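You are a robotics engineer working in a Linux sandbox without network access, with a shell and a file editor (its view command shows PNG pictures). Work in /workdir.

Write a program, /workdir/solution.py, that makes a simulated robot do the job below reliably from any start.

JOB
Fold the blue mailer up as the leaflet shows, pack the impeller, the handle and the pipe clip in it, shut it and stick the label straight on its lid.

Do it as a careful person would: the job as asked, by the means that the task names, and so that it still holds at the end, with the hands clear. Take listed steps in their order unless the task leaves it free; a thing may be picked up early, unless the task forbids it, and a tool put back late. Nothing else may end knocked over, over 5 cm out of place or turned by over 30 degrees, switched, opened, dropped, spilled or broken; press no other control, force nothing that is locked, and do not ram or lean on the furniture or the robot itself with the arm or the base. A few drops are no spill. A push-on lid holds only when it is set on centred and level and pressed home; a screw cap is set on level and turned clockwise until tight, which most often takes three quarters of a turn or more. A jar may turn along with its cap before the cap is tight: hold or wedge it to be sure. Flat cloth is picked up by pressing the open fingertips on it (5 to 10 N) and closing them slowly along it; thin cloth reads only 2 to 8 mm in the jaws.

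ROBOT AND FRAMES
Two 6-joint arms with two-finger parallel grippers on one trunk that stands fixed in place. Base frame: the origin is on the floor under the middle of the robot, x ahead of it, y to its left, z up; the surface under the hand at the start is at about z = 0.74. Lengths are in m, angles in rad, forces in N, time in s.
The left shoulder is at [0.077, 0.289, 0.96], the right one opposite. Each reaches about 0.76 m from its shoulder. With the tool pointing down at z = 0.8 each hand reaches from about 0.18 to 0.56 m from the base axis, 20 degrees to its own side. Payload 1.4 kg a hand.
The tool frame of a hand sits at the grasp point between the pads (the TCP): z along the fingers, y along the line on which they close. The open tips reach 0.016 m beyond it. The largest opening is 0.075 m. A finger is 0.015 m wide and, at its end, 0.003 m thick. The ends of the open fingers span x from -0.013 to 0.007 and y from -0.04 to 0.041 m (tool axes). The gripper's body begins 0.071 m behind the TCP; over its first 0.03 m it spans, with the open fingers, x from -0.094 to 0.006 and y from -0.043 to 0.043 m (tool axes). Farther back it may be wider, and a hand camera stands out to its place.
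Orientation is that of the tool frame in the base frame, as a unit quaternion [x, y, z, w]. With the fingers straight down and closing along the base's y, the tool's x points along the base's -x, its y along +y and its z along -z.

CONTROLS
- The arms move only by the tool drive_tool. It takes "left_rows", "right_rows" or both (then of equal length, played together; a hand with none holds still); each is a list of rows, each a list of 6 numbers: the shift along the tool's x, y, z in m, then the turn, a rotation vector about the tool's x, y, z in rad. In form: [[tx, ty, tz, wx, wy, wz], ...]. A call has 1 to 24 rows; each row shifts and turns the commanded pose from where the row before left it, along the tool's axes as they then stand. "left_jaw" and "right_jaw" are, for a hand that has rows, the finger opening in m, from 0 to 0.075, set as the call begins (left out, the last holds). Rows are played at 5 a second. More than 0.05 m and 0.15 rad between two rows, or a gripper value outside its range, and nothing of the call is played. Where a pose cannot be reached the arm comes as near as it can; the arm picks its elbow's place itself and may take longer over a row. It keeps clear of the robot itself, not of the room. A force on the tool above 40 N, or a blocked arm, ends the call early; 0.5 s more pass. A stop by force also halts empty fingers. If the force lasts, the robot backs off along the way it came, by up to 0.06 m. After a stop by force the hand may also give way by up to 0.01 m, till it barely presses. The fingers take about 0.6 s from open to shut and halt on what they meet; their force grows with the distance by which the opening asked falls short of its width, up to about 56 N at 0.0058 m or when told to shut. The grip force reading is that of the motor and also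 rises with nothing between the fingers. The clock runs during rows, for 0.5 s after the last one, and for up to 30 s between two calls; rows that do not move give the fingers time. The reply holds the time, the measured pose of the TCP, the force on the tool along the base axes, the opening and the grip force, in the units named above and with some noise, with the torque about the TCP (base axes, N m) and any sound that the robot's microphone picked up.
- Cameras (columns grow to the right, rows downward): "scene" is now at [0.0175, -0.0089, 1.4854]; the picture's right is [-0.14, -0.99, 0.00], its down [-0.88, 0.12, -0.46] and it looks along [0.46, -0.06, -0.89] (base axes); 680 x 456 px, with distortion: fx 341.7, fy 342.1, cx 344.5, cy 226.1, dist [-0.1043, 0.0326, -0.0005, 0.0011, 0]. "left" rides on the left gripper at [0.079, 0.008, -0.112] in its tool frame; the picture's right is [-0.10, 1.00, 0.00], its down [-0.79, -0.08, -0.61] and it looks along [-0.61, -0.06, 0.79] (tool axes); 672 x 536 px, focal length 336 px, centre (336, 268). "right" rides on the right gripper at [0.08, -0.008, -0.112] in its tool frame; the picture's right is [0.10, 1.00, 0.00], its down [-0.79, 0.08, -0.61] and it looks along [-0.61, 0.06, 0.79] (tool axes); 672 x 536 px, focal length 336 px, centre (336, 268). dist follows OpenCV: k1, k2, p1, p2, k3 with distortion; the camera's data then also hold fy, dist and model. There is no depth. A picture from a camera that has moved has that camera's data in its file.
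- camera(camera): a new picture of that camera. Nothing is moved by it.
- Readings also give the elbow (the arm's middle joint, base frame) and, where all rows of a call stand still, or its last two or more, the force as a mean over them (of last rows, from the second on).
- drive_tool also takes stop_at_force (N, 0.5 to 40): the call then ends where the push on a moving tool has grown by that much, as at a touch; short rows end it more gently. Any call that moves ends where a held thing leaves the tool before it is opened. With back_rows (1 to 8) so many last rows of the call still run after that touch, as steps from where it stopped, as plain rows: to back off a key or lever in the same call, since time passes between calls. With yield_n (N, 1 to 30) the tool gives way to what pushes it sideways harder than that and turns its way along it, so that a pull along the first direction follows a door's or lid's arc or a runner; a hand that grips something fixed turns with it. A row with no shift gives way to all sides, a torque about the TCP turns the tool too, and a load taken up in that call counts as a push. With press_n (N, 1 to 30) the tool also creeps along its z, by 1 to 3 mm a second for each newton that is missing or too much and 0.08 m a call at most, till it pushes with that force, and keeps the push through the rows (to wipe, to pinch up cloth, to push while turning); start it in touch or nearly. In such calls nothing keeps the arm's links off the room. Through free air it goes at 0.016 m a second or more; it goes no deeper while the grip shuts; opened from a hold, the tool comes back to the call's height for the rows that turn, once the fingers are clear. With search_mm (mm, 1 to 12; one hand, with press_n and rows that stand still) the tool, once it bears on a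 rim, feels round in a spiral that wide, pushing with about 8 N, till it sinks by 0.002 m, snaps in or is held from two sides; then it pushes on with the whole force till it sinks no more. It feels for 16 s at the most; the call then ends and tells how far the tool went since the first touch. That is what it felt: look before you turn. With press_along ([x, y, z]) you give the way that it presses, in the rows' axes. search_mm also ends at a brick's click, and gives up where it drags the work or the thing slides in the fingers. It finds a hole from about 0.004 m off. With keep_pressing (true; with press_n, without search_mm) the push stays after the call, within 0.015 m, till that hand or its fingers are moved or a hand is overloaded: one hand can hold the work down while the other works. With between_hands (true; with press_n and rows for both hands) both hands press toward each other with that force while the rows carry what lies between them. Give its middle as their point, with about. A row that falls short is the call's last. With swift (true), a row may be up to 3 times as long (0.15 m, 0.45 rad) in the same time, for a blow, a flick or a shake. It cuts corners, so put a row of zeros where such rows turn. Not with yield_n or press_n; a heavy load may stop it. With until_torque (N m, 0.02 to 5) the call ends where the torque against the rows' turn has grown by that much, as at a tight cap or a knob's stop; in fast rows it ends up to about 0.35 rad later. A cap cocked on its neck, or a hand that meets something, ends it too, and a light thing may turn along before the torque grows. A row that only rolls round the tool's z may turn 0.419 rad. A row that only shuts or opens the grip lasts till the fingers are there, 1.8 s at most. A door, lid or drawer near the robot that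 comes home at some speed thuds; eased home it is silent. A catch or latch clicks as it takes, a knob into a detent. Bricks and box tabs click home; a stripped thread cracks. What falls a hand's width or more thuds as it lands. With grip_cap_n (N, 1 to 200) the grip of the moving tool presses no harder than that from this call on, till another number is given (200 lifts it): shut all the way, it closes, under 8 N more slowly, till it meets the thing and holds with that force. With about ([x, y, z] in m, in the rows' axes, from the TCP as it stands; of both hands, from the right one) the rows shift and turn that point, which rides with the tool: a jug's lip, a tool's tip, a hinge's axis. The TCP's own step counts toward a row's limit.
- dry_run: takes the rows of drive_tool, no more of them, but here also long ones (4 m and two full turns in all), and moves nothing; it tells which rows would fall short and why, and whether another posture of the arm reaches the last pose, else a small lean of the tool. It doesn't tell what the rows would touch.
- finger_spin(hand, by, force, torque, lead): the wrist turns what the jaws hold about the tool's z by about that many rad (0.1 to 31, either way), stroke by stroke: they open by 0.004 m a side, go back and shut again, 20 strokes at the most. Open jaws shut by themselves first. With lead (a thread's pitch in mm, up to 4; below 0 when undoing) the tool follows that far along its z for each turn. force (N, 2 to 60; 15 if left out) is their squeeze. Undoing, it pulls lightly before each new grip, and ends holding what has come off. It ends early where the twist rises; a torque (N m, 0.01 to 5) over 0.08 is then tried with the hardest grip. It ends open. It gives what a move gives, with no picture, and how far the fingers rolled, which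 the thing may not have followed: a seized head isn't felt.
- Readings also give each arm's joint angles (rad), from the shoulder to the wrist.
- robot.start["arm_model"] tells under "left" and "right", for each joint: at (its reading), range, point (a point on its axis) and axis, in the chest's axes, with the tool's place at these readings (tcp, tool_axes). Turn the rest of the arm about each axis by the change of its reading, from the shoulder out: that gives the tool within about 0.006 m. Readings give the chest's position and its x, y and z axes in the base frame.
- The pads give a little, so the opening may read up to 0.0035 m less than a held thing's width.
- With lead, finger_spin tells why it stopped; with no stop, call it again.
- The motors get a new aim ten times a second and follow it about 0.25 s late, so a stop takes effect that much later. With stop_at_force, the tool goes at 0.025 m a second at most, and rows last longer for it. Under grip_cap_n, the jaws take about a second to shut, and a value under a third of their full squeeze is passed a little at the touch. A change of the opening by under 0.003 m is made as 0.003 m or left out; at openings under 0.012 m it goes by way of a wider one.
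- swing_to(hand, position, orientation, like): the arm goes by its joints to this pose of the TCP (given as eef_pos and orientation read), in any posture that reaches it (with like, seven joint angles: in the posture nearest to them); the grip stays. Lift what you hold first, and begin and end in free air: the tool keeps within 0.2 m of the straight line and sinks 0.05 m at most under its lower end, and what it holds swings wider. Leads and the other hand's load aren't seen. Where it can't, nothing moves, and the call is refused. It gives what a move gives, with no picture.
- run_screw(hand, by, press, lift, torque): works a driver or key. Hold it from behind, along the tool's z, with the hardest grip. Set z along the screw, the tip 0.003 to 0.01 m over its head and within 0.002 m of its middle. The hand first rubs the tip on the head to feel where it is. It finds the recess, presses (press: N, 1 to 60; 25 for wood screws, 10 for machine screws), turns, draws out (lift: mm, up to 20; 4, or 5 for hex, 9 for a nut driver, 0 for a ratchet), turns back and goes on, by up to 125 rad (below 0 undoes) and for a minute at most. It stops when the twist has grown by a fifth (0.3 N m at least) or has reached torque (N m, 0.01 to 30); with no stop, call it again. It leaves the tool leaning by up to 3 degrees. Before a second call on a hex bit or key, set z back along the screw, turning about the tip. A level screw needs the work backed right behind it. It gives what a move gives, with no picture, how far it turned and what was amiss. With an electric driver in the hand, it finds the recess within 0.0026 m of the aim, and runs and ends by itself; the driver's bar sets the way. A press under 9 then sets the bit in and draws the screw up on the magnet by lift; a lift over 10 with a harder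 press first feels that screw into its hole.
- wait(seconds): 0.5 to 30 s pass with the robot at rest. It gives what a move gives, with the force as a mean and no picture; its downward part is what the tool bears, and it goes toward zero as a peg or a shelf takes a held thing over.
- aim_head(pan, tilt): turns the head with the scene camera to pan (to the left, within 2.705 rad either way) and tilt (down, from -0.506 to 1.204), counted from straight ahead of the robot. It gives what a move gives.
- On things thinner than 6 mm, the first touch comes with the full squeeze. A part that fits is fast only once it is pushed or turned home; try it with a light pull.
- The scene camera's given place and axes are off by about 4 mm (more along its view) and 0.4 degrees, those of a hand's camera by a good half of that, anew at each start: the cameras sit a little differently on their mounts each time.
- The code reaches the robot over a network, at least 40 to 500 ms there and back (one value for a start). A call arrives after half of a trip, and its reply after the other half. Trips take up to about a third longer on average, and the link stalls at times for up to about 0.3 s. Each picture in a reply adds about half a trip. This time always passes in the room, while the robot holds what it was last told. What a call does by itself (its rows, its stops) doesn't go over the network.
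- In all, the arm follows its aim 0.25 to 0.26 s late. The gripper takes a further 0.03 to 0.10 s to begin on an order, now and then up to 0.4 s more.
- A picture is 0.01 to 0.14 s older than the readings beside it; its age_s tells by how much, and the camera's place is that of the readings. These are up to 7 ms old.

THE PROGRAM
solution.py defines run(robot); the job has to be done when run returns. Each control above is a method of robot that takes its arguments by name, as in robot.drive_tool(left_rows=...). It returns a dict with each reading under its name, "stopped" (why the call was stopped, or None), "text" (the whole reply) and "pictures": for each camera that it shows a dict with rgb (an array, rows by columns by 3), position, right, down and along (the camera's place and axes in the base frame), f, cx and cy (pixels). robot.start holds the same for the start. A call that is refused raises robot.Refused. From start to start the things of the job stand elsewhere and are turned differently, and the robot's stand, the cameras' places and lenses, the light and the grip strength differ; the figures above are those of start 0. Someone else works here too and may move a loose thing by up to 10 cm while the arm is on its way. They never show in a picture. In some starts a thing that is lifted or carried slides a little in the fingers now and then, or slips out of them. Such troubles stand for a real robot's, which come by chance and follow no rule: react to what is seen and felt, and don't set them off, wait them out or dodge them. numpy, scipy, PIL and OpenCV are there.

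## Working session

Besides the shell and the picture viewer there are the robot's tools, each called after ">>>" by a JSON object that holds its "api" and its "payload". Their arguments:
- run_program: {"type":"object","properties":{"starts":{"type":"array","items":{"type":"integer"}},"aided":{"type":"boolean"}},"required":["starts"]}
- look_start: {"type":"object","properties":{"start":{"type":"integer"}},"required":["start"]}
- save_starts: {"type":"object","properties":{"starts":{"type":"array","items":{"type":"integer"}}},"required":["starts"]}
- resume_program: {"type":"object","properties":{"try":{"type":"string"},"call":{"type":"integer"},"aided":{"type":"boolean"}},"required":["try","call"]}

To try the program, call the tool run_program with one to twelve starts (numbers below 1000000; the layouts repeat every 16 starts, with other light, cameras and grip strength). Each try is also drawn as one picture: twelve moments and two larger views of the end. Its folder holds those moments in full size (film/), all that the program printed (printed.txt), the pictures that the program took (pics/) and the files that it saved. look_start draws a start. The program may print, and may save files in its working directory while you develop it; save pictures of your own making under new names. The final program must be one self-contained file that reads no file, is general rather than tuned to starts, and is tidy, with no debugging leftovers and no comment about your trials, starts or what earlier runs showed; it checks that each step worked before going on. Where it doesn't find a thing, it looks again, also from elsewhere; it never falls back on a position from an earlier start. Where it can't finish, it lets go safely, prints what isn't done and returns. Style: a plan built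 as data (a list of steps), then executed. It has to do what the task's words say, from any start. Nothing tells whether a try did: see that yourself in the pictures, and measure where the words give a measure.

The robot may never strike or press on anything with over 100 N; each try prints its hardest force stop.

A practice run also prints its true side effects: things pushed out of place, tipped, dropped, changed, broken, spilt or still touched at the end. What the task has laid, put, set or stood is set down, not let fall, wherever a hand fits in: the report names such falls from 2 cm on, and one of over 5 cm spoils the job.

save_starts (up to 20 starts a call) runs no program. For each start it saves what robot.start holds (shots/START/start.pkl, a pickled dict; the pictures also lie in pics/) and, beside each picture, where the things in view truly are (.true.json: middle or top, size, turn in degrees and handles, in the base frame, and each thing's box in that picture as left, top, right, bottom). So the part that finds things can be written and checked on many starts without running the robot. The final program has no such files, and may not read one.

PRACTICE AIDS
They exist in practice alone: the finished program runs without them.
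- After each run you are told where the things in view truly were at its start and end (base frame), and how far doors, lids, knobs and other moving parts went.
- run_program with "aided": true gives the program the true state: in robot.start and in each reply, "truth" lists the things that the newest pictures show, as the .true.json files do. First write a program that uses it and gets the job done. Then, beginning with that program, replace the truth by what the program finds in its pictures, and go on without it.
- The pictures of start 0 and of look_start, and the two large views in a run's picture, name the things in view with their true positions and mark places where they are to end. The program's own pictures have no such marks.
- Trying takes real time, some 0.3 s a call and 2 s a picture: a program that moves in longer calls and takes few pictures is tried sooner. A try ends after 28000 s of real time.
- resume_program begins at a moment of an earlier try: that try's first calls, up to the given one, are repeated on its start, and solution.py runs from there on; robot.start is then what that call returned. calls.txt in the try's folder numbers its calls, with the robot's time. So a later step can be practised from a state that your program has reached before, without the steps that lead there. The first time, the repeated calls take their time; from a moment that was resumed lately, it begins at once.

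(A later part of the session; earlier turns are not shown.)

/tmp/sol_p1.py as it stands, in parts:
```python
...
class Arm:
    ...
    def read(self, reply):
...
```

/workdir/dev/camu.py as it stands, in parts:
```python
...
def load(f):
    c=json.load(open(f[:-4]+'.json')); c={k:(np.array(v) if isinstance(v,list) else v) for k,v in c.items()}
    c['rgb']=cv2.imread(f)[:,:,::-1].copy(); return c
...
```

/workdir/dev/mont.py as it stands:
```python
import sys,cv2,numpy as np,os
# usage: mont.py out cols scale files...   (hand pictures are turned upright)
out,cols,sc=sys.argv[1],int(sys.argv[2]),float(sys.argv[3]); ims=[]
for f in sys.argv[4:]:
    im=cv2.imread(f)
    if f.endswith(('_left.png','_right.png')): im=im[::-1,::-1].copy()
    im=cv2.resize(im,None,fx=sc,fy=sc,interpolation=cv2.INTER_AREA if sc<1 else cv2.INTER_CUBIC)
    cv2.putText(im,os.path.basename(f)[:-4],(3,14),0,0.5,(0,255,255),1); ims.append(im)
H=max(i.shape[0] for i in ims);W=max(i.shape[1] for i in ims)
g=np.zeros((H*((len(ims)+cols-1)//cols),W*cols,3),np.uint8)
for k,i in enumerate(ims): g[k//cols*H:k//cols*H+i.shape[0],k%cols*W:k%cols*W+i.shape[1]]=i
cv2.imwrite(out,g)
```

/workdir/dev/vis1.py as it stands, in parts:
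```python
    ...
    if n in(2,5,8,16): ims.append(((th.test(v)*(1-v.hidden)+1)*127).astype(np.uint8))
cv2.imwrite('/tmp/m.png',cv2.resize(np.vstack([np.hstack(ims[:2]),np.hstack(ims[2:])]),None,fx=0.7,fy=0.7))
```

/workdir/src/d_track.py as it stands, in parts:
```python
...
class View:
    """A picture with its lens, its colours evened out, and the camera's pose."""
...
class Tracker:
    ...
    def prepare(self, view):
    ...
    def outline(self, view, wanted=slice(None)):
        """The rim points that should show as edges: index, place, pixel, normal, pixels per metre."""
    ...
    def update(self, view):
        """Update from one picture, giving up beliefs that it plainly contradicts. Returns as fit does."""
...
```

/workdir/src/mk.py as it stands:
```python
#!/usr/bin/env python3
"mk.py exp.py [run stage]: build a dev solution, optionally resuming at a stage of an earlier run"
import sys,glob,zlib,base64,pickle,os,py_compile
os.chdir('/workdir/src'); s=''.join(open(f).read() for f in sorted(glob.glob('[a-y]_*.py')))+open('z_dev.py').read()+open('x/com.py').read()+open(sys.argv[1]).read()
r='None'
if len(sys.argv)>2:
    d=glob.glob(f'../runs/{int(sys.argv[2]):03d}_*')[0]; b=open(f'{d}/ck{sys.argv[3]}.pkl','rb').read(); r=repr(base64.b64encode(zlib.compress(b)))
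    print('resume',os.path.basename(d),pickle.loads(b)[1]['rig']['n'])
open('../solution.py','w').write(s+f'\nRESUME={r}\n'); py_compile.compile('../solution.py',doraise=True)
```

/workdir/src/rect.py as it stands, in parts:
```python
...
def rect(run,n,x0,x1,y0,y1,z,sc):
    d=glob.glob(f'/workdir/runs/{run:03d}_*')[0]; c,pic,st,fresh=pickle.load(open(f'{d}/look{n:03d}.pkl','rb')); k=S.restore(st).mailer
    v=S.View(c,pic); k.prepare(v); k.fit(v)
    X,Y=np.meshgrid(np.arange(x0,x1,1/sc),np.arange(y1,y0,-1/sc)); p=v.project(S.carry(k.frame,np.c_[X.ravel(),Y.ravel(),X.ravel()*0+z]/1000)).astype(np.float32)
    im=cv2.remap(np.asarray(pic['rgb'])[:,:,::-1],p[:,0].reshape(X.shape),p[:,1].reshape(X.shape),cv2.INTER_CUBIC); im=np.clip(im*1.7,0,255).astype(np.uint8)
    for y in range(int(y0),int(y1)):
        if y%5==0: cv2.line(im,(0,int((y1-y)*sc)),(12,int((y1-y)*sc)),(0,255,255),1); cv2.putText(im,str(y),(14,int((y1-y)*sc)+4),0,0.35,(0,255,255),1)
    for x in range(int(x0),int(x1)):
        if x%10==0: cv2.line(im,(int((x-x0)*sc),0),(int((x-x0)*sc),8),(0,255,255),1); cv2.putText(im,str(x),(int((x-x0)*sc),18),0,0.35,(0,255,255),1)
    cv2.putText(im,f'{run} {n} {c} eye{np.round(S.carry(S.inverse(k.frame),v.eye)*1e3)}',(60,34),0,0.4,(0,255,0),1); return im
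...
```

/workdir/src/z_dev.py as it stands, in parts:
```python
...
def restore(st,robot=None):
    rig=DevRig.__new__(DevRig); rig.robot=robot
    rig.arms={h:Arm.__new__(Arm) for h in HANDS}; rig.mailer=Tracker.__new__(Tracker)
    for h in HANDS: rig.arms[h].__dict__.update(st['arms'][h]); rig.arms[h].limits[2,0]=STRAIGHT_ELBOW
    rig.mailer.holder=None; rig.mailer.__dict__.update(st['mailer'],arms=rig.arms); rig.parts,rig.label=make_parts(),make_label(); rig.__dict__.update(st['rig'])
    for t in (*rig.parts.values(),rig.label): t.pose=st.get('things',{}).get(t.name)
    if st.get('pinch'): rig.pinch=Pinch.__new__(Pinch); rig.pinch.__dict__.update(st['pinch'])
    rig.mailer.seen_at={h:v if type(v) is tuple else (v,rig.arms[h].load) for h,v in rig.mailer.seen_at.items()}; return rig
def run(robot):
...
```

```bash
cd /workdir/src && cat f_fold.py
```

```text
# ---------------------------------------------------------------- folding

ELASTIC, KEPT = 13, 0.63
YIELD = {"front": 0.14, "back": 0.14, "lid": 0.13, "tuck": 0.12}


def settles(top):
    """The angle that a crease keeps after it was held at top degrees."""
    return max(0, KEPT * (top - ELASTIC))


def raised(target, mm):
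    return pose(UP * mm * MM) @ target


def beside(rig, hand, target, x, y, z):
    """The target shifted along the mailer's axes, by mm, with y counted toward the hand's own side."""
    return pose(rig.along(x, SIGN[hand] * y, z) * MM) @ target


def park(rig, hand):
    """Take a hand up, and out of the head camera's way."""
    here = rig.arms[hand].goal
    if here[2, 3] < 0.9:
        rig.move(hand, raised(here, (0.9 - here[2, 3]) / MM))
    rig.travel(hand, pose((0.3, SIGN[hand] * 0.42, 1.05), aim(hand, -20, 25)))


def hold(rig, hand, x, y, attitude, force=24, z=3, over=None):
    """Press the card to the table. A hand that is over it already needs no new look."""
    def place(up):
        return rig.spot(hand, x, y, z + up, *attitude)

    if over is None:
        rig.move(hand, [place(125 - z), place(42)], jaw=0)
        rig.look(hand)
    else:
        rig.move(hand, place(over))
    rig.move(hand, place(7), settle=2)
    rig.move(hand, place(0), step=3, force=-4 * UP)
    rig.move(hand, place(0), force=-force * UP)
    rig.mailer.shaken(1.5, 0.5)
    rig.show("hold", hand)


def let_go(rig, hand, rise=100):
    here = rig.arms[hand].goal
    rig.move(hand, here, force=-4 * UP)
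    rig.move(hand, raised(here, 12), step=4)
    rig.move(hand, raised(here, rise))
    rig.mailer.shaken(2, 0.7)


class Arc:
    """The way of a fingertip round a crease: x, y on the flat blank, off mm outside the card."""

    def __init__(self, rig, hand, name, x, y, off, attitude):
        self.rig, self.hand, self.name, self.attitude = rig, hand, name, attitude
        self.local = np.array([x, y, -off]) * MM
        panel = PANELS[name]
        self.out = np.cross(UP, panel.axis)
        self.radius = (self.local - panel.point) @ self.out
        self.bias = np.zeros(3)

    def place(self, degrees, beyond=0):
        point = carry(self.rig.mailer.posed(self.name, degrees), self.local + self.out * beyond * MM)
        axes = aim(self.hand, *self.attitude(degrees)) if callable(self.attitude) else self.attitude
        return pose(point + self.bias, self.rig.mailer.frame[:3, :3] @ axes)

    def push(self, degrees, inward=0):
        axes = self.rig.mailer.posed(self.name, degrees)[:3, :3]
        torque = YIELD.get(self.name, 0.045) * np.clip(degrees / ELASTIC, 0, 1)
        return axes @ (UP * torque / self.radius - self.out * inward)

    def polar(self):
        """How far the fingertip is beyond its place (mm), and the crease's angle that it stands for."""
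        tip = carry(inverse(self.rig.mailer.posed(self.name, 0)), self.rig.arms[self.hand].tip[:3, 3] - self.bias)
        tip -= PANELS[self.name].point
        angle = (np.arctan2(tip[2], tip @ self.out) - np.arctan2(self.local[2], self.radius)) / DEG
        return (np.hypot(tip[2], tip @ self.out) - np.hypot(self.local[2], self.radius)) / MM, (angle + 90) % 360 - 90

    def follow(self, start, top, inward=0, stride=22):
        """Push the panel round to top degrees, making up for the arm's give on the way."""
        shift, aimed, now = np.zeros(3), start, start
        for _ in range(int((top - start) / stride) + 7):
            angles = np.linspace(aimed, min(top, now + np.clip(0.6 * (top - now), 5, stride)), 5)[1:]
            aimed = angles[-1]
            self.rig.move(self.hand, [pose(shift) @ self.place(a) for a in angles], step=6,
                          force=[self.push(a, inward) for a in angles])
            miss = (self.place(aimed) - self.rig.arms[self.hand].tip)[:3, 3]
            if inward:
                radial = self.rig.mailer.posed(self.name, aimed)[:3, :3] @ self.out
                miss -= radial * (miss @ radial)
            shift = np.clip(shift + 0.7 * miss, -0.025, 0.025)
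            beyond, now = self.polar()
            self.rig.mailer.expect(self.name, now, 8)
            if VERBOSE: self.rig.call('camera',camera=self.hand); self.rig.show(f"   arc {aimed:.0f} now {now:.0f} b{beyond:.0f}", self.hand)
            if now > top - 1.5 or beyond < -12:
                break
        self.rig.show(f"  arc {aimed:.0f} now {now:.0f} b{beyond:.0f} shift{shift*1e3}", self.hand)
        return now

    def back_to(self, start, end):
        angles = np.linspace(start, end, 2 + int(abs(start - end) / 8))[1:]
        self.rig.mailer.expect(self.name, max(end, settles(start)), 8)
        self.rig.move(self.hand, [self.place(a) for a in angles], step=10)


VERBOSE = 0


def prise_wing(rig, hand, press=7):
    """Lift a lid wing by pressing on its edge, so that it stays a little off the table."""
    wing = hand + " wing"
    arc = Arc(rig, hand, wing, 192, SIGN[hand] * 135.7, 0, aim(hand, 0, 18))
    for top in (21, 25, 30, 35):
        rig.move(hand, [raised(arc.place(0, 10), 70), raised(arc.place(0, 10), 20)], jaw=0, settle=1)
        rig.look(hand)
        rig.move(hand, raised(arc.place(0, 7), 5), settle=2)
        rig.move(hand, raised(arc.place(0, 7), -1), step=2, force=-2 * UP)
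        ramp = np.linspace(0.15, 1, 7)
        rig.move(hand, [raised(arc.place(0, 7 - 9 * k), -1) for k in ramp],
                 force=[arc.push(0, press * k) - 2 * UP for k in ramp])
        arc.bias = (rig.arms[hand].tip - arc.place(0))[:3, 3] + UP * 1.5 * MM
        rig.show("edge", hand)
        reached = arc.follow(0, top, press, 12)
        arc.bias = np.zeros(3)
        rig.wait(2)
        rig.move(hand, [arc.place(reached - 3, 16), scoop(rig, hand, 186, 152, 28, 66)], step=7, jaw=0)
        rig.mailer.shaken(2, 1)
        kept = rig.measure(wing, 8, -2, 30, hand, "scene")
        if kept is not None and kept > 5.5:
            return
    raise Trouble("the lid's wing doesn't come off the table")


def scoop(rig, hand, x, y, z, side):
    """The pose that has the tip of the open hand's lower pad at this place."""
    return rig.spot(hand, x, y, z, 0, 18, side) @ pose((0, -SIGN[hand] * 37.5 * MM, 0))


def lift_back(rig, hand):
    """Slide the lower finger under the wing and the lid, and lift them till the back wall keeps an angle."""
    s = SIGN[hand]
    rig.move(hand, scoop(rig, hand, 186, 152, 22, 66), jaw=75, settle=1)
    rig.look(hand)
    rig.move(hand, scoop(rig, hand, 186, 146, 7, 66), settle=2)
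    rig.move(hand, [scoop(rig, hand, 186, y, z, 66) for y, z in ((144, 2), (120, 2))], step=4, force=-1.5 * UP)
    rig.call("camera", camera=hand); rig.show("in", hand)
    rig.move(hand, [scoop(rig, hand, 186, y, z, 67) for y, z in ((105, 6), (85, 8), (64, 9))], step=5,
             force=[rig.along(0, -s * f, 0.5) for f in (0.5, 1, 1.5)])
    rig.call("camera", camera=hand); rig.show("root", hand)
    angles = np.array([10, 20, 32, 44, 54])
    arc = [scoop(rig, hand, 56.5 + 130 * cos(a), 64, 130 * sin(a), min(84, 67 + a)) for a in angles]
    rig.move(hand, arc, step=6, force=[rig.along(-sin(a), -s * 0.5, cos(a)) * min(1.3, a / 12) for a in angles])
    rig.call("camera", camera=hand); rig.show("up", hand)
    rig.wait(3)
    rig.move(hand, [arc[2], scoop(rig, hand, 182, 70, 28, 76), scoop(rig, hand, 182, 165, 28, 72)], step=10)
    rig.mailer.shaken(3, 1.5)
    rig.mailer.expect("lid", 2, 3)
    rig.mailer.expect(hand + " wing", 8, 4)
    kept = rig.measure("back", 21, 0, 45, "scene", hand)
    if kept is None or kept < 12:
        raise Trouble("the back wall doesn't come off the table")


def behind_lid(rig, hand, lean):
    """Put the fingertips behind the tuck flap, from the side. Returns their way round the back crease."""
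    def attitude(a):
        return np.interp(a, [90, 140], [0, 12]), np.interp(a, [90, 140], [lean, 8]), np.interp(a, [90, 140], [72, 52])

    arc = Arc(rig, hand, "back", 258, SIGN[hand] * 58, 15, attitude)
    start = rig.mailer.angle("back") - 2
    rig.move(hand, [beside(rig, hand, arc.place(start), -20, 110, 30), beside(rig, hand, arc.place(start), 0, 36, 16)],
             jaw=0, settle=1)
    rig.look(hand)
    rig.move(hand, arc.place(start), step=10, settle=1)
    return arc, start


def leave_lid(rig, hand, arc, reached):
    """Let the back wall spring back, and see where it stays."""
    arc.back_to(reached, 72)
    rig.move(hand, [beside(rig, hand, arc.place(72), 0, 75, 30), rig.spot(hand, 30, 230, 190, 0, 10, 40)])
    rig.mailer.expect("lid", 1, 3)
    return rig.measure("back", 86, 60, 102, "scene", hand)


def raise_back(rig, hand):
    """Push the back wall upright by the tuck flap, lay it over the base and press its crease."""
    other, s = OTHER[hand], SIGN[hand]
    arc, start = behind_lid(rig, hand, 15)
    arc.back_to(arc.follow(start, 92, stride=25), 40)
    let_go(rig, other, 50)
    hold(rig, other, 20, 148, (0, 4, 25), force=18)
    arc.follow(40, 142, stride=25)
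    way = [Arc(rig, hand, "back", x, s * y, off, aim(hand, *posture)) for x, y, off, posture in
           ((225, 52, 10, (25, 8, 40)), (185, 46, 6, (45, 10, 25)), (150, 42, 4, (65, 12, 10)), (112, 40, 3, (75, 12, 0)))]
    root = way[-1]
    rig.move(hand, [part.place(a) for part, a in zip(way, (140, 137, 135, 133))], step=10,
             force=[part.push(135) for part in way])
    press = 3
    for _ in range(7):
        rig.move(hand, root.place(147), step=3, force=press * root.push(147) * root.radius / YIELD["back"], rest=8)
        rig.show(f"press {press:.1f} polar {root.polar()[1]:.1f}", hand)
        press = np.clip(press + 0.3 * (148 - root.polar()[1]), 2, 12)
    rig.move(hand, [part.place(125) for part in (*way[::-1], arc)], step=12)
    for side in HANDS:
        rig.mailer.expect(side + " back ear", -8, 5)
    leave_lid(rig, hand, arc, 125)
    let_go(rig, other, 110)


def flatten_wing(rig, hand):
    """Pinch the wing and the lid together, so that the wing clears the side wall later on."""
    def place(out):
        grip = pose(np.array([190, SIGN[hand] * (68 + out), out / 12]) * MM, about("y", 90) @ aim(hand, 90, 55))
        return rig.mailer.poses["lid"] @ grip

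    rig.move(hand, [raised(place(110), 30), place(85)], jaw=50, settle=1)
    rig.look(hand)
    rig.move(hand, place(0), step=12, settle=1)
    rig.move(hand, place(0), jaw=0, rest=8)
    rig.call("camera", camera=hand); rig.show("pinched", hand)
    rig.move(hand, place(0), jaw=40, rest=3)
    rig.move(hand, [place(85), raised(place(120), 30)], step=15)
    rig.mailer.shaken(2, 1)
    rig.mailer.expect("back", rig.mailer.angle("back"), 4)
    rig.measure(hand + " wing", 4, -8, 20, hand, "scene")


def right_back(rig, hand):
    """Undo the lean that the back wall has taken."""
    arc, start = behind_lid(rig, hand, 25)
    leave_lid(rig, hand, arc, arc.follow(start, 103))


def grip_place(hand, y, radius, lean):
    """The fingertips' pose on the flat front wall, for a grip from its free edge."""
    return pose(np.array([-56.5 - radius, SIGN[hand] * y, 0]) * MM, about("y", -90) @ aim(hand, 90, lean))


def swing_front(rig, hand, grip, start, end, press=3):
    """Turn the gripped front wall about its crease, the table bearing the base."""
    angles = np.linspace(start, end, 2 + int(abs(end - start) / 8))[1:]
    rig.move(hand, [rig.mailer.posed("front", a) @ grip for a in angles], force=-press * UP, step=10)
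    rig.mailer.expect("front", end, 3)


def raise_front(rig, hand):
    """Rock the blank back by its lid, take the front wall out of the air and fold it on the table."""
    other, back = OTHER[hand], rig.mailer.angle("back")
    lid = Arc(rig, other, "back", 222, SIGN[other] * 10, -5, lambda a: (35, 45, -20))
    grip = grip_place(hand, 45, 36, 32)
    fork = pose(rig.along(-12, 0, 15) * MM) @ rig.mailer.posed("front", 58) @ grip
    rig.move(other, [raised(lid.place(back + 24), 10), lid.place(back + 7)], settle=1)
    rig.move(hand, [pose(rig.along(-32, -SIGN[other] * 20, 50) * MM) @ fork, pose(rig.along(-32, 0, 12) * MM) @ fork], jaw=56, settle=1)
    rig.look(hand)
    rig.move(other, [lid.place(back - a, -a / 4) for a in (0, 10, 20, 30, 40)], step=7)
    rig.call("camera", camera=hand); rig.show("tipped", other)
    rig.move(hand, fork, step=8, settle=1)
    rig.call("camera", camera=hand); rig.show("fork", hand)
    rig.move(hand, fork, jaw=18)
    rig.move(other, [lid.place(back - a) for a in (30, 15, 0, -12)], step=12)
    rig.move(hand, fork, jaw=0, rest=4)
    rig.call("camera", camera=hand); rig.show("shut", hand)
    rig.move(other, rig.spot(other, 40, 210, 200, 0, 10, 30))
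    rig.move(hand, rig.mailer.posed("front", 58) @ grip, force=-3 * UP, step=5)
    rig.call("camera", camera=hand); rig.show("down", hand)
    swing_front(rig, hand, grip, 58, 102)
    rig.wait(5)
    rig.call("camera", camera="scene"); rig.show("over", hand)
    swing_front(rig, hand, grip, 102, 60, 1)
    rig.move(hand, rig.arms[hand].goal, jaw=30, rest=3)
    rig.mailer.shaken(10, 4)
    rig.mailer.expect("back", back - 16, 6)
    rig.measure("front", 55, 35, 80, "scene", hand)


def hold_front(rig, hand, y=25, lean=35):
    """Take the front wall by its faces and hold it upright on the table."""
    grip, start = grip_place(hand, y, 38, lean), max(58, rig.mailer.angle("front"))

    def place(back):
        return rig.mailer.posed("front", start) @ grip @ pose((0, 0, -back * MM))

    rig.move(hand, place(55), jaw=40, settle=1)
    rig.look(hand)
    rig.move(hand, place(0), step=10, settle=1)
    rig.move(hand, place(0), jaw=0, rest=4)
    swing_front(rig, hand, grip, start, 85, 4)
    bear_down(rig, hand, 10)
    rig.mailer.shaken(4, 2)
    rig.mailer.expect("front", 85, 3)
    rig.look(hand)
    rig.look("scene")
    rig.mailer.ride(hand)
    rig.show("held", hand)


def survey(rig, hand):
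    """Take the hand's camera over its side of the box."""
    rig.move(hand, rig.spot(hand, -8, 100, 135, 90, 12, -10))


def fold_ear(rig, hand, wall):
    """Swing an ear into the box and on, until it rests along the side."""
    def attitude(b):
        if wall == "front":
            return np.interp(b, [0, 30], [75, 90]), 50, np.interp(b, [0, 30, 125, 150], [-12, 0, 0, 8])
        return np.interp(b, [30, 100], [0, -25]), np.interp(b, [30, 100], [7, 0]), np.interp(b, [30, 100], [54, 62])

    arc = Arc(rig, hand, f"{hand} {wall} ear", -92 if wall == "front" else 76, SIGN[hand] * 122, 6, attitude)
    top, kept = 148, rig.mailer.angle(arc.name)
    rig.mailer.expect(arc.name, kept, 4)
    for _ in range(3):
        start = min(40, kept - 24)
        rig.move(hand, [beside(rig, hand, arc.place(start), 0, 48, up) for up in (80, 15)], jaw=0, settle=1)
        rig.look(hand)
        rig.move(hand, arc.place(start), step=10, settle=1)
        reached = arc.follow(start, top)
        rig.wait(6)
        arc.back_to(reached, 60)
        rig.move(hand, [raised(arc.place(55, 30), 10), raised(arc.place(55, 55), 60)])
        survey(rig, hand)
        rig.mailer.shaken(2, 1)
        rig.mailer.expect("back", rig.mailer.angle("back"), 8)
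        kept = rig.measure(arc.name, settles(reached), -12, 110, hand, "scene")
        if kept is None:
            kept = settles(reached)
        if kept > 80:
            return
        top = min(160, reached + 8)
    raise Trouble(f"the {arc.name} springs back to {kept:.0f} degrees")


def bear_down(rig, hand, force):
    rig.move(hand, rig.arms[hand].goal, force=-force * UP)


def astride(rig, hand, y, z, jaw, side):
    """The pose that has the outer of the two fingertips at y, z beside the box."""
    place = rig.spot(hand, np.interp(z, [20, 55], [23, -4]), y, z, 0, np.interp(z, [20, 55], [46, 36]), side)
    return place @ pose((0, -SIGN[hand] * jaw / 2 * MM, 0))


def wipe_wall(rig, hand, stations):
    """With the outer finger backing the outer wall, wipe the inner wall down and against it."""
    shift, arm = np.zeros(3), rig.arms[hand]
    for z, jaw, side, inward in stations:
        target = astride(rig, hand, 91, z, jaw, side)
        rig.move(hand, pose(shift) @ target, step=4, swing=4, force=rig.along(0, -SIGN[hand] * inward, -inward), jaw=jaw)
        miss = (target - arm.tip)[:3, 3]
        shift = np.clip(shift + 0.6 * (miss - rig.along(0, 1, 0) * (miss @ rig.along(0, 1, 0))), -0.02, 0.02)
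        rig.call("camera", camera=hand); rig.show(f"stroke {z} {jaw} {shift*1e3}", hand)


def leave_wall(rig, hand):
    rig.move(hand, astride(rig, hand, 104, 36, 50, 5), jaw=50, step=6)
    rig.move(hand, [astride(rig, hand, y, z, 75, side) for y, z, side in ((115, 56, 25), (145, 56, 50), (185, 90, 55))],
             jaw=75, step=12)
    rig.call("camera", camera=hand); rig.show(f"left", hand)


def curl_wall(rig, hand, edge, roll):
    """Raise a side's outer wall and roll its inner wall over the ears."""
    s, other, inner = SIGN[hand], OTHER[hand], hand + " inner"
    held, frame = rig.arms[other].goal, rig.mailer.frame

    def rolled(degrees):
        return frame @ pivot(np.array([0, -s * edge * MM, 0]), (s * degrees * DEG, 0, 0)) @ inverse(frame) @ held

    def finger(total, jaw, lean, side):
        """The pose that has the inner finger on the inner wall, at total degrees from flat."""
        curl = max(0, total - 90) / 2
        point = carry(rig.mailer.posed(inner, curl, curl, min(90, total)), np.array([-4, s * 203, -3]) * MM)
        axes = rig.mailer.frame[:3, :3] @ aim(hand, 0, lean, side)
        return pose(point + axes[:, 1] * s * (jaw / 2 + 2) * MM, axes)

    rig.move(hand, rig.spot(hand, 0, 250, 50, 0, 15, 64), jaw=0, settle=1)
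    rig.look(hand)
    bear_down(rig, other, 3)
    rig.mailer.ride(None)
    grip = rig.arms[other].q
    rig.move(other, [rolled(roll * k / 3) for k in (1, 2, 3)], force=-2 * UP, swing=3)
    rig.move(hand, rig.spot(hand, 0, 185, 46, 0, 15, 64), step=12)
    rig.move(other, [rolled(roll * k / 3) for k in (2, 1, 0)], force=-4 * UP, swing=3)
    rig.mailer.holder, rig.mailer.held_at = other, grip
    bear_down(rig, other, 8)
    rig.mailer.shaken(3, 1)
    rig.move(hand, [finger(a, 0, lean, side) for a, lean, side in ((35, 15, 64), (50, 20, 64), (70, 30, 60), (88, 36, 55))],
             step=9, force=rig.along(0, -s * 0.7, 0.5))
    rig.call("camera", camera=hand); rig.show("up", hand)
    rig.move(hand, finger(100, 60, 36, 52), jaw=60, step=10)
    rig.move(hand, [finger(130, 60, 36, 45), finger(158, 60, 36, 36)], step=6, force=rig.along(0, -s * 1.5, -1))


WIPE = ((57, 48, 26, 4), (56, 38, 14, 4), (50, 34, 2, 4), (40, 32, 0, 3.5), (28, 30, 0, 3), (20, 30, 0, 2.5), (19, 30, 0, 2))


def lock_wall(rig, hand):
    """Pinch the inner wall to the outer one, and ease the pinch while the palm presses the ridge home."""
    arm = rig.arms[hand]
    clicks = rig.clicks
    for down in (20, 27, 33):
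        rig.move(hand, arm.tip, jaw=0, grip_cap_n=32, force=rig.along(0, -SIGN[hand], 1), rest=9)
        rig.call("camera", camera=hand); rig.show(f"close", hand)
        seat = raised(arm.tip, -6)
        rig.move(hand, [seat] * 3, force=[-down * k * UP for k in (0.3, 0.7, 1)], contact=PALM, rest=4)
        rig.show(f"press {down}", hand)
        rig.move(hand, seat, force=-down * UP, contact=PALM, jaw=13, grip_cap_n=200, rest=5)
        rig.call("camera", camera=hand); rig.show(f"eased", hand)
        rig.move(hand, raised(seat, 8), jaw=20)
        if rig.clicks >= clicks + 2:
            break
    else:
        leave_wall(rig, hand)
        raise Trouble(f"the tabs of the {hand} wall didn't click")
    for name, degrees in (("outer", 90), ("top", 90), ("inner", 90), ("front ear", 90), ("back ear", 90)):
        rig.mailer.expect(f"{hand} {name}", degrees, 1)
    for name in ("front", "back"):
        rig.mailer.expect(name, 88.5, 1.5)


def hold_wall(rig, hand):
    """Hold the box by the locked side wall that the fingers are astride."""
    rig.mailer.ride(None)
    rig.move(hand, raised(rig.arms[hand].tip, 5), jaw=7, rest=5)
    bear_down(rig, hand, 4)
    rig.mailer.ride(hand)
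    rig.show("wall held", hand)


def let_wall_go(rig, hand):
    if rig.mailer.holder == hand:
        rig.mailer.ride(None)
    here = rig.arms[hand].tip
    rig.move(hand, here, jaw=32, rest=3)
    rig.move(hand, raised(here, 22), step=6)
    rig.move(hand, [beside(rig, hand, here, -25, 0, 66), beside(rig, hand, here, -50, 110, 120)], step=15)
    rig.mailer.shaken(4, 2)


def let_front_go(rig, hand):
    here = rig.arms[hand].goal
    rig.move(hand, here, jaw=30, rest=3)
    rig.move(hand, [here @ pose((0, 0, -0.06)), rig.spot(hand, -20, 170, 150, 80, 15, -10)])
    rig.mailer.shaken(4, 2)
    rig.mailer.expect("front", 86, 3)
    rig.look(hand)
    rig.look("scene")


def carry_box(rig, hand, x, y, yaw=0):
    """Slide the held box to a place on the table."""
    for _ in range(2):
        change = pose((x, y, TABLE), about("z", yaw)) @ inverse(rig.mailer.frame)
        rig.move(hand, raised(change @ rig.arms[hand].goal, 2), step=10, swing=4, loaded=True)
        rig.move(hand, raised(rig.arms[hand].goal, -2), force=-8 * UP, loaded=True)
        rig.mailer.shaken(3, 1.5)
        rig.look("scene")
        rig.show("carried", hand)
        if np.hypot(*(rig.mailer.x[:2] - (x, y))) < 0.012 and abs(rig.mailer.x[2] / DEG - yaw) < 4:
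            return
```

```bash
cd /workdir/runs && for s in 0 1 15; do echo "#### $s"; cut -c1-210 091_start$s/log.txt; done; ls 091_start0 | head -50 | tr '\n' ' '
```

```text
#### 0
== 0 look_round @0 t=0.0
found 0.94 [0.9, 0.98, 0.96] #9 box(395,-120,22) e(-3,4,-0) 
== 1 clear_away impeller @9 t=8.0
  seen 0.97 [0.5 0.5] 0 T[401. 254. 748.] y-122 t0 e[-2.5  2. ] #12 
  gripped [-1.4  2.5  1. ] j51.4/21 T[401. 259. 748.] y-121 t0 e[-2.5 -3. ] #18 
  down [-0.9 -0.8  1.1] j51.4/21 T[441. 405. 749.] y159 t2 e[ -42.5 -149. ] #24 
  shelved 0.97 T[441. 405. 748.] y159 t0 e[-4.  8.] #27 
== 2 clear_away handle @27 t=57.8
  seen 0.96 [-1.6 -6.6] 2 T[273. 150. 748.] y-152 t0 e[-3.7 -2.2] #31 
  gripped [-0.3  0.5  1.5] j10.5/24 T[272. 151. 748.] y-152 t0 e[-2.7 -3.2] #37 
  down [1.1 2.6 4. ] j10.5/24 T[352. 413. 748.] y100 t0 e[ -82.7 -265.2] #44 
  shelved 0.95 T[351. 413. 748.] y100 t0 e[-3.1  5.4] #47 
== 3 clear_away pipe clip @47 t=102.0
  seen 0.84 [ 1.8 -3.2] 2 T[431. 106. 748.] y1 t0 e[0.1 0.1] #50 
  gripped [ 6.1 -1.5  2.5] j38.8/20 T[437. 104. 748.] y-2 t0 e[-5.9  2.1] #56 
  down [-2.2 -1.4  1.5] j38.8/20 T[544. 412. 749.] y117 t1 e[-112.9 -305.9] #63 
  shelved 0.97 T[544. 412. 748.] y117 t0 e[0.8 2.3] #66 
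== 4 step_back @66 t=142.9
back #70 
== 5 lay_out @70 t=151.3
stroke left [49.  0.  3.] [ 4.6 -1.9 -8.7] 6 #70 
  look73 left 203/226 d [ 2.1  9.  -5.2]
  slid #79 l:[32.9 41.4  3.4] F[ 0 -5 10] j74.9/0 box(340,-24,13) e(0,9,0) 
  slid #81 l:[29.8 50.8  2.9] F[ 0 -5  9] j74.9/0 box(335,0,8) e(-1,9,0) 
  slid #83 l:[26.6 54.1  2.9] F[-3 -4 12] j74.5/0 box(332,3,6) e(0,9,1) 
shoved #90 box(332,5,7) e(-0,8,-0) 
stroke left [49. -0.  3.] [ 2.6 -0.3 -9.7] 2 #90 
  look92 left 168/197 d [ 5.1 -1.1  1.5]
  slid #98 l:[38.7  4.9  4.2] F[ 4 -5 10] j74.9/0 box(331,5,6) e(-0,8,1) 
  slid #100 l:[34.4  6.5  4.2] F[ 3 -5 10] j74.9/0 box(329,6,6) e(1,8,0) 
  slid #102 l:[31.1  8.7  4.1] F[ 2 -4 10] j74.9/0 box(329,7,6) e(0,8,-0) 
shoved #109 
stroke left [49.  0.  3.] [ 2.6 -0.3 -9.7] 2 #109 
  slid #116 l:[39.1  3.   4.2] F[ 3 -4 10] j74.9/0 box(328,8,5) e(0,7,1) 
  slid #118 l:[35.6  4.3  4.3] F[ 3 -4 10] j74.9/0 
  slid #120 l:[32.7  5.5  4.3] F[ 3 -4 10] j74.9/0 
shoved #127 
stroke left [49.  0.  3.] [ 2.6 -0.2 -9.7] 2 #127 
  slid #135 l:[41.1  2.6  4.4] F[ 4 -4 11] j74.9/0 
  slid #137 l:[37.4  3.4  4.4] F[ 2 -3 10] j74.9/0 
  slid #139 l:[34.6  5.2  4.1] F[ 2 -4 10] j74.9/0 
shoved #146 
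stroke left [49. -0.  3.] [ 2.6 -0.2 -9.7] 2 #146 
  slid #153 l:[41.   2.2  4.4] F[ 3 -5  9] j74.9/0 
  slid #155 l:[37.6  2.8  4.5] F[ 3 -4 10] j74.9/0 
  slid #157 l:[34.8  4.   4.3] F[ 3 -4 10] j74.9/0 
shoved #164 
stroke left [49.  0.  3.] [ 2.6 -0.2 -9.7] 2 #164 
  slid #171 l:[40.7  1.4  4.4] F[ 2 -4  9] j74.9/0 box(326,9,5) e(1,7,-0) 
  slid #173 l:[37.7  2.5  4.2] F[ 2 -4 10] j74.9/0 
  slid #175 l:[35.3  3.2  4.4] F[ 2 -4 11] j74.9/0 box(326,9,4) e(1,7,1) 
shoved #182 
== 6 hold right 140 10 (60, 30, 0) @182 t=367.1
  look185 right 168/181 d [ 2.1  3.2 -4.6]
hold #190 r:[131.9 -15.1  -3.9] F[ 0  0 24] j0.0/43 box(326,9,4) e(-1,5,1) 
== 7 prise_wing left @190 t=385.1
edge #198 l:[187.5 133.    2. ] F[-3  9  5] j0.0/40 box(326,9,4) e(-1,5,1) 
  arc 21 now 20 b-0 shift[-1.2 -0.7  2. ] #201 l:[188.  129.3  23.3] F[ 2  7 -2] j0.0/40 lw=20
  measure left wing likely 8 -> 5.7+-0.7 true 6.0 #204 lw=6
== 8 let_go right 40 @204 t=415.6
== 9 hold right 22 22 20 @207 t=422.7
hold #214 r:[ 13.7 -28.4  -3.1] F[-2  0 21] j0.0/43 
== 10 lift_back left @214 t=435.9
in #222 l:[192.7 116.1  37.8] F[-2  6  6] j74.2/0 box(326,9,4) e(-4,2,1) 
root #224 l:[184.2  50.8  41.4] F[-2  2  2] j74.5/1 back=5 lw=20
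up #226 l:[134.1  60.9 137.8] F[ 4  0 -5] j74.5/1 back=54 lw=17 lid=6
  measure back likely 21 -> 24.0+-1.5 true 24.5 #229 box(326,9,4) e(-1,4,0) back=24 lw=8 lid=1
== 11 raise_back left @229 t=468.9
  arc 92 now 92 b1 shift[-5.5 -3.  -2.5] #239 l:[ 63.8  57.1 204.8] F[ 4  1 -2] j0.0/39 back=86 lid=8
hold #250 r:[  14.1 -151.9   -1.5] F[ 0  1 19] j0.0/43 box(326,9,4) e(-1,3,1) back=40 lid=1
  arc 142 now 142 b-1 shift[-3.6 -0.7  1. ] #256 l:[-91.9  56.8 136.7] F[1 2 2] j0.0/39 lid=7
press 3.0 polar 145.7 #258 l:[ 3.4 41.6 42. ] F[ 0  1 12] j0.0/39 back=146 lbe=-20 lid=2 rbe=-20
press 3.7 polar 147.2 #259 l:[ 2.2 41.6 40.8] F[-1  1 12] j0.0/39 lbe=-24 rbe=-24
press 3.9 polar 147.6 #260 l:[ 1.9 41.6 40.4] F[ 0  1 12] j0.0/39 back=147 lbe=-26 rbe=-26
press 4.0 polar 148.6 #261 l:[ 1.2 41.5 39.5] F[ 0  0 10] j0.0/39 lbe=-28 rbe=-28
press 3.9 polar 148.7 #262 l:[ 1.1 41.5 39.4] F[ 0  2 11] j0.0/39 
press 3.6 polar 148.7 #263 l:[ 1.2 41.5 39.3] F[ 0  2 11] j0.0/38 
press 3.4 polar 148.7 #264 l:[ 1.3 41.6 39.3] F[-2  2 11] j0.0/39 
  measure back likely 86 -> 87.9+-0.8 true 88.5 #268 box(326,9,4) e(-2,3,1) back=88 rbe=-13
== 12 flatten_wing left @271 t=591.6
pinched #278 l:[ 59.   67.9 135.2] F[-2  0  1] j2.1/56 box(325,9,4) e(-1,2,1) lbe=-13 lw=2
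  measure left wing likely 4 -> 6.1+-1.1 true 5.7 #281 lw=6
== 13 step_back @281 t=612.6
back #285 
== 14 move_on @285 t=624.3
EXC Trouble('neither hand reaches the mailer') [('move_on', 2094), ('shove', 1751), ('plan_stroke', 1741)]
END 14 285
#### 1
== 0 look_round @0 t=0.0
found 0.97 [0.84, 0.99, 0.97] #9 box(305,-21,-22) e(0,-3,-0) 
== 1 clear_away impeller @9 t=7.9
  seen 0.98 [-8.5  9. ] 0 T[258. 278. 748.] y-168 t0 e[-10.   4.] #13 
  gripped [-4.   0.  -0.3] j51.7/21 T[246. 277. 748.] y-167 t0 e[2. 5.] #18 
  down [-1.3  1.2  0.2] j51.7/21 T[441. 409. 748.] y-162 t1 e[-193. -127.] #25 
  shelved 0.97 T[440. 409. 748.] y-162 t0 e[-7.  -2.5] #28 
== 2 clear_away handle @28 t=57.0
  seen 0.91 [-12.1   7.9] 1 T[361. 253. 748.] y154 t0 e[-11.7   4.3] #31 
  gripped [ 1.1 -0.3 -0.1] j10.3/28 T[361. 251. 749.] y154 t2 e[-11.7   6.3] #37 
  down [-0.5  1.4  2.7] j10.3/28 T[351. 410. 749.] y100 t4 e[  -1.7 -152.7] #44 
  shelved 0.89 T[351. 410. 748.] y100 t0 e[-6.6 -7.6] #47 
== 3 clear_away pipe clip @47 t=92.2
  seen 0.93 [-9.2  7.8] 1 T[545. 149. 748.] y-111 t0 e[-8.4  5.6] #50 
  gripped [-0.3  1.1 -1.4] j53.2/21 T[545. 147. 748.] y-111 t0 e[-8.4  7.6] #56 
  down [-0.8  0.8  3.2] j53.2/21 T[541. 408. 750.] y-168 t4 e[  -4.4 -253.4] #63 
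  shelved 0.96 T[541. 408. 748.] y-167 t0 e[-4.2 -4.7] #66 
== 4 step_back @66 t=128.1
back #70 
== 5 lay_out @70 t=136.5
stroke left [49.  0.  3.] [ 2.4  1.  -9.7] 4 #70 
  look72 left 171/200 d [  4.8 -13.7   3.5]
  slid #78 l:[53.9 24.9  4.1] F[ 3 -5 10] j74.5/0 box(313,17,-22) e(3,-6,-0) 
  slid #80 l:[58.2 45.1  4.9] F[ 4 -5 11] j74.5/0 box(312,30,-22) e(3,-6,-0) 
  slid #82 l:[57.5 62.1  5.2] F[ 6 -3 11] j74.5/0 box(310,33,-22) e(2,-6,0) 
shoved #89 box(309,35,-22) e(1,-6,0) 
stroke left [49. -0.  3.] [ 2.4  1.  -9.7] 3 #89 
  slid #97 l:[55.6 11.5  3.2] F[-5 -2 15] j74.9/0 box(310,35,-21) e(2,-5,-0) 
  slid #99 l:[63.6 25.   3.4] F[-4 -3 16] j74.9/0 
  slid #101 l:[65.8 37.6  3. ] F[-4 -3 15] j74.9/0 box(311,35,-20) e(2,-5,-0) 
shoved #108 
stroke left [49.  0.  3.] [ 2.4  0.9 -9.7] 3 #108 
  slid #116 l:[56.9 10.4  3.4] F[-4 -1 15] j74.9/0 box(312,35,-19) e(3,-5,-0) 
  slid #118 l:[65.1 21.9  3.4] F[-3 -2 16] j74.9/0 
  slid #120 l:[68.2 35.7  3.9] F[-2 -3 16] j74.9/0 
shoved #127 
stroke left [49.  0.  3.] [ 2.4  0.8 -9.7] 3 #127 
  slid #135 l:[55.1 11.2  3.3] F[-4 -2 14] j74.9/0 box(312,35,-19) e(3,-5,-0) 
  slid #137 l:[63.7 23.   3.8] F[-3 -2 14] j74.9/0 
  slid #139 l:[66.5 36.4  4. ] F[-2 -3 13] j74.9/0 
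shoved #146 
stroke left [49.  0.  3.] [ 2.4  0.8 -9.7] 3 #146 
  slid #154 l:[55.7 10.8  3.5] F[-4 -2 14] j74.9/0 
  slid #156 l:[63.8 22.2  3.9] F[-3 -2 14] j74.9/0 
  slid #158 l:[67.2 35.4  4.2] F[-2 -2 14] j74.9/0 
shoved #165 
stroke left [49.  0.  3.] [ 2.5  0.8 -9.7] 3 #165 
  slid #173 l:[53.6 11.5  3.6] F[-4 -1 15] j74.9/0 box(314,34,-18) e(3,-5,-0) 
  slid #175 l:[61.6 22.5  3.9] F[-3 -1 16] j74.9/0 
  slid #177 l:[64.9 35.1  4.6] F[ 1 -2 16] j74.9/0 
shoved #184 
EXC Trouble("the mailer doesn't slide to its place") [('lay_out', 2090), ('shove', 1782)]
END 5 184
#### 15
== 0 look_round @0 t=0.0
found 0.95 [0.79, 0.99, 0.92] #9 box(582,-53,188) e(5,-5,-360) 
== 1 clear_away impeller @9 t=7.7
  seen 0.95 [-0.5 14. ] 0 T[429. 315. 748.] y42 t0 e[3.5 8. ] #12 
  gripped [-0.3  3.4  1.6] j52.1/17 T[429. 324. 748.] y43 t0 e[ 3.5 -1. ] #18 
  down [ 1.4 -0.   2.8] j52.1/18 T[440. 409. 750.] y-41 t4 e[ -7.5 -86. ] #25 
  shelved 0.96 T[440. 410. 748.] y-41 t0 e[4. 8.] #28 
== 2 clear_away handle @28 t=56.1
  seen 0.87 [-1.1  6.9] 2 T[537. 282. 748.] y-20 t0 e[4.8 1.8] #31 
  gripped [4.8 2.3 2. ] j10.3/29 T[540. 289. 749.] y-20 t3 e[ 1.8 -5.2] #37 
  down [-1.7 -0.5  0.3] j10.5/28 T[352. 402. 748.] y102 t0 e[ 189.8 -118.2] #44 
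  shelved 0.87 T[356. 403. 748.] y102 t0 e[-3.1  8.4] #47 
== 3 clear_away pipe clip @47 t=95.0
  seen 0.95 [0.8 5.3] 2 T[353. 228. 748.] y-85 t0 e[7.1 1.6] #50 
  gripped [-1.4  8.1  1. ] j38.9/18 T[350. 239. 748.] y-79 t0 e[10.1 -9.4] #56 
  down [-1.4  0.   1. ] j38.9/18 T[536. 417. 749.] y-161 t2 e[-175.9 -187.4] #63 
  shelved 0.96 T[535. 416. 748.] y-162 t0 e[4.3 4.8] #66 
== 4 step_back @66 t=134.6
back #70 
== 5 lay_out @70 t=143.3
stroke right [49.  0.  3.] [-3.9  3.1 -8.7] 16 #70 
  look72 right 151/183 d [-9.6 -9.7  9.4]
  !! 77 ['stops so far: 1', 'stopped in row 24 (right hand): the arm was blocked (hand on something outside); the commanded pose is now the measured one']
  !! 78 ['stops so far: 1']
EXC Trouble('the move was cut short: stopped in row 24 (right hand): the arm was blocked (hand on something outside); the commanded pose is now the measured one') [('lay_out', 2090), ('shove', 1765), ('move', 1
END 5 78
calls.txt ck0.pkl ck1.pkl ck10.pkl ck11.pkl ck12.pkl ck13.pkl ck14.pkl ck2.pkl ck3.pkl ck4.pkl ck5.pkl ck6.pkl ck7.pkl ck8.pkl ck9.pkl film film.png log.txt look004.pkl look005.pkl look006.pkl look007.pkl look008.pkl look009.pkl look012.pkl look027.pkl look031.pkl look047.pkl look050.pkl look066.pkl look070.pkl look073.pkl look079.pkl look081.pkl look083.pkl look090.pkl look092.pkl look098.pkl look100.pkl look102.pkl look109.pkl look111.pkl look116.pkl look118.pkl look120.pkl look127.pkl look129.pkl look135.pkl look137.pkl 
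```

```bash
cd /workdir/src && cat > sh.py <<'E'
#!/usr/bin/env python3
"sh.py run[:start] cols scale n...: montage of looks with the model's outline as it was before (red) and after (green) a refit"
import sys,glob,pickle,cv2,numpy as np
sys.path.insert(0,'/workdir'); import solution as S
r,_,st=sys.argv[1].partition(':')
d=glob.glob(f'/workdir/runs/{int(r):03d}_start{st or "*"}')[0]; cols=int(sys.argv[2]); sc=float(sys.argv[3]); ims=[]
for n in sys.argv[4:]:
    plain=n.endswith('p'); n=int(n.rstrip('p')); c,pic,st,fresh=pickle.load(open(f'{d}/look{n:03d}.pkl','rb')); k=S.restore(st).mailer
    v=S.View(c,pic); k.prepare(v); im=cv2.resize(np.asarray(pic['rgb'])[:,:,::-1],None,fx=sc,fy=sc,interpolation=cv2.INTER_AREA if sc<1 else cv2.INTER_CUBIC)
    if not plain:
        for p in k.outline(v)[2]: cv2.circle(im,tuple(map(int,(p+0.5)*sc)),0,(0,0,255),-1)
        k.update(v)
        for p in k.outline(v)[2]: cv2.circle(im,tuple(map(int,(p+0.5)*sc)),1,(0,255,0),-1)
    if c!='scene': im=im[::-1,::-1].copy()
    cv2.putText(im,f'{n} {c}',(3,14),0,0.5,(0,255,255),1); ims.append(im)
H=max(i.shape[0] for i in ims);W=max(i.shape[1] for i in ims)
g=np.zeros((H*((len(ims)+cols-1)//cols),W*cols,3),np.uint8)
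for k,i in enumerate(ims): g[k//cols*H:k//cols*H+i.shape[0],k%cols*W:k%cols*W+i.shape[1]]=i
cv2.imwrite('/tmp/m.png',g)
E
python3 - <<'E'
import re
s=open('mk.py').read()
s=s.replace("""d=glob.glob(f'../runs/{int(sys.argv[2]):03d}_*')[0];""","""n,_,st=sys.argv[2].partition(':'); d=glob.glob(f'../runs/{int(n):03d}_start{st or "*"}')[0];""")
open('mk.py','w').write(s)
E
./sh.py 91:1 2 1 70p 101p; cp /tmp/m.png /tmp/a.png; ./sh.py 91:0 2 1 70p 120p; cp /tmp/m.png /tmp/b.png; python3 ../dev/mont.py /tmp/m.png 1 1 /tmp/a.png /tmp/b.png; ls ../runs/091_start15/film; tail -5 ../runs/091_start15/calls.txt | cut -c1-200
```

```text
00_0s.png
01_12s.png
02_15s.png
03_24s.png
04_44s.png
05_56s.png
06_76s.png
07_90s.png
08_108s.png
09_130s.png
10_144s.png
11_167s.png
74 155.4 s drive_tool
75 157.2 s drive_tool
76 158.8 s drive_tool
77 165.1 s drive_tool
78 166.4 s drive_tool
```

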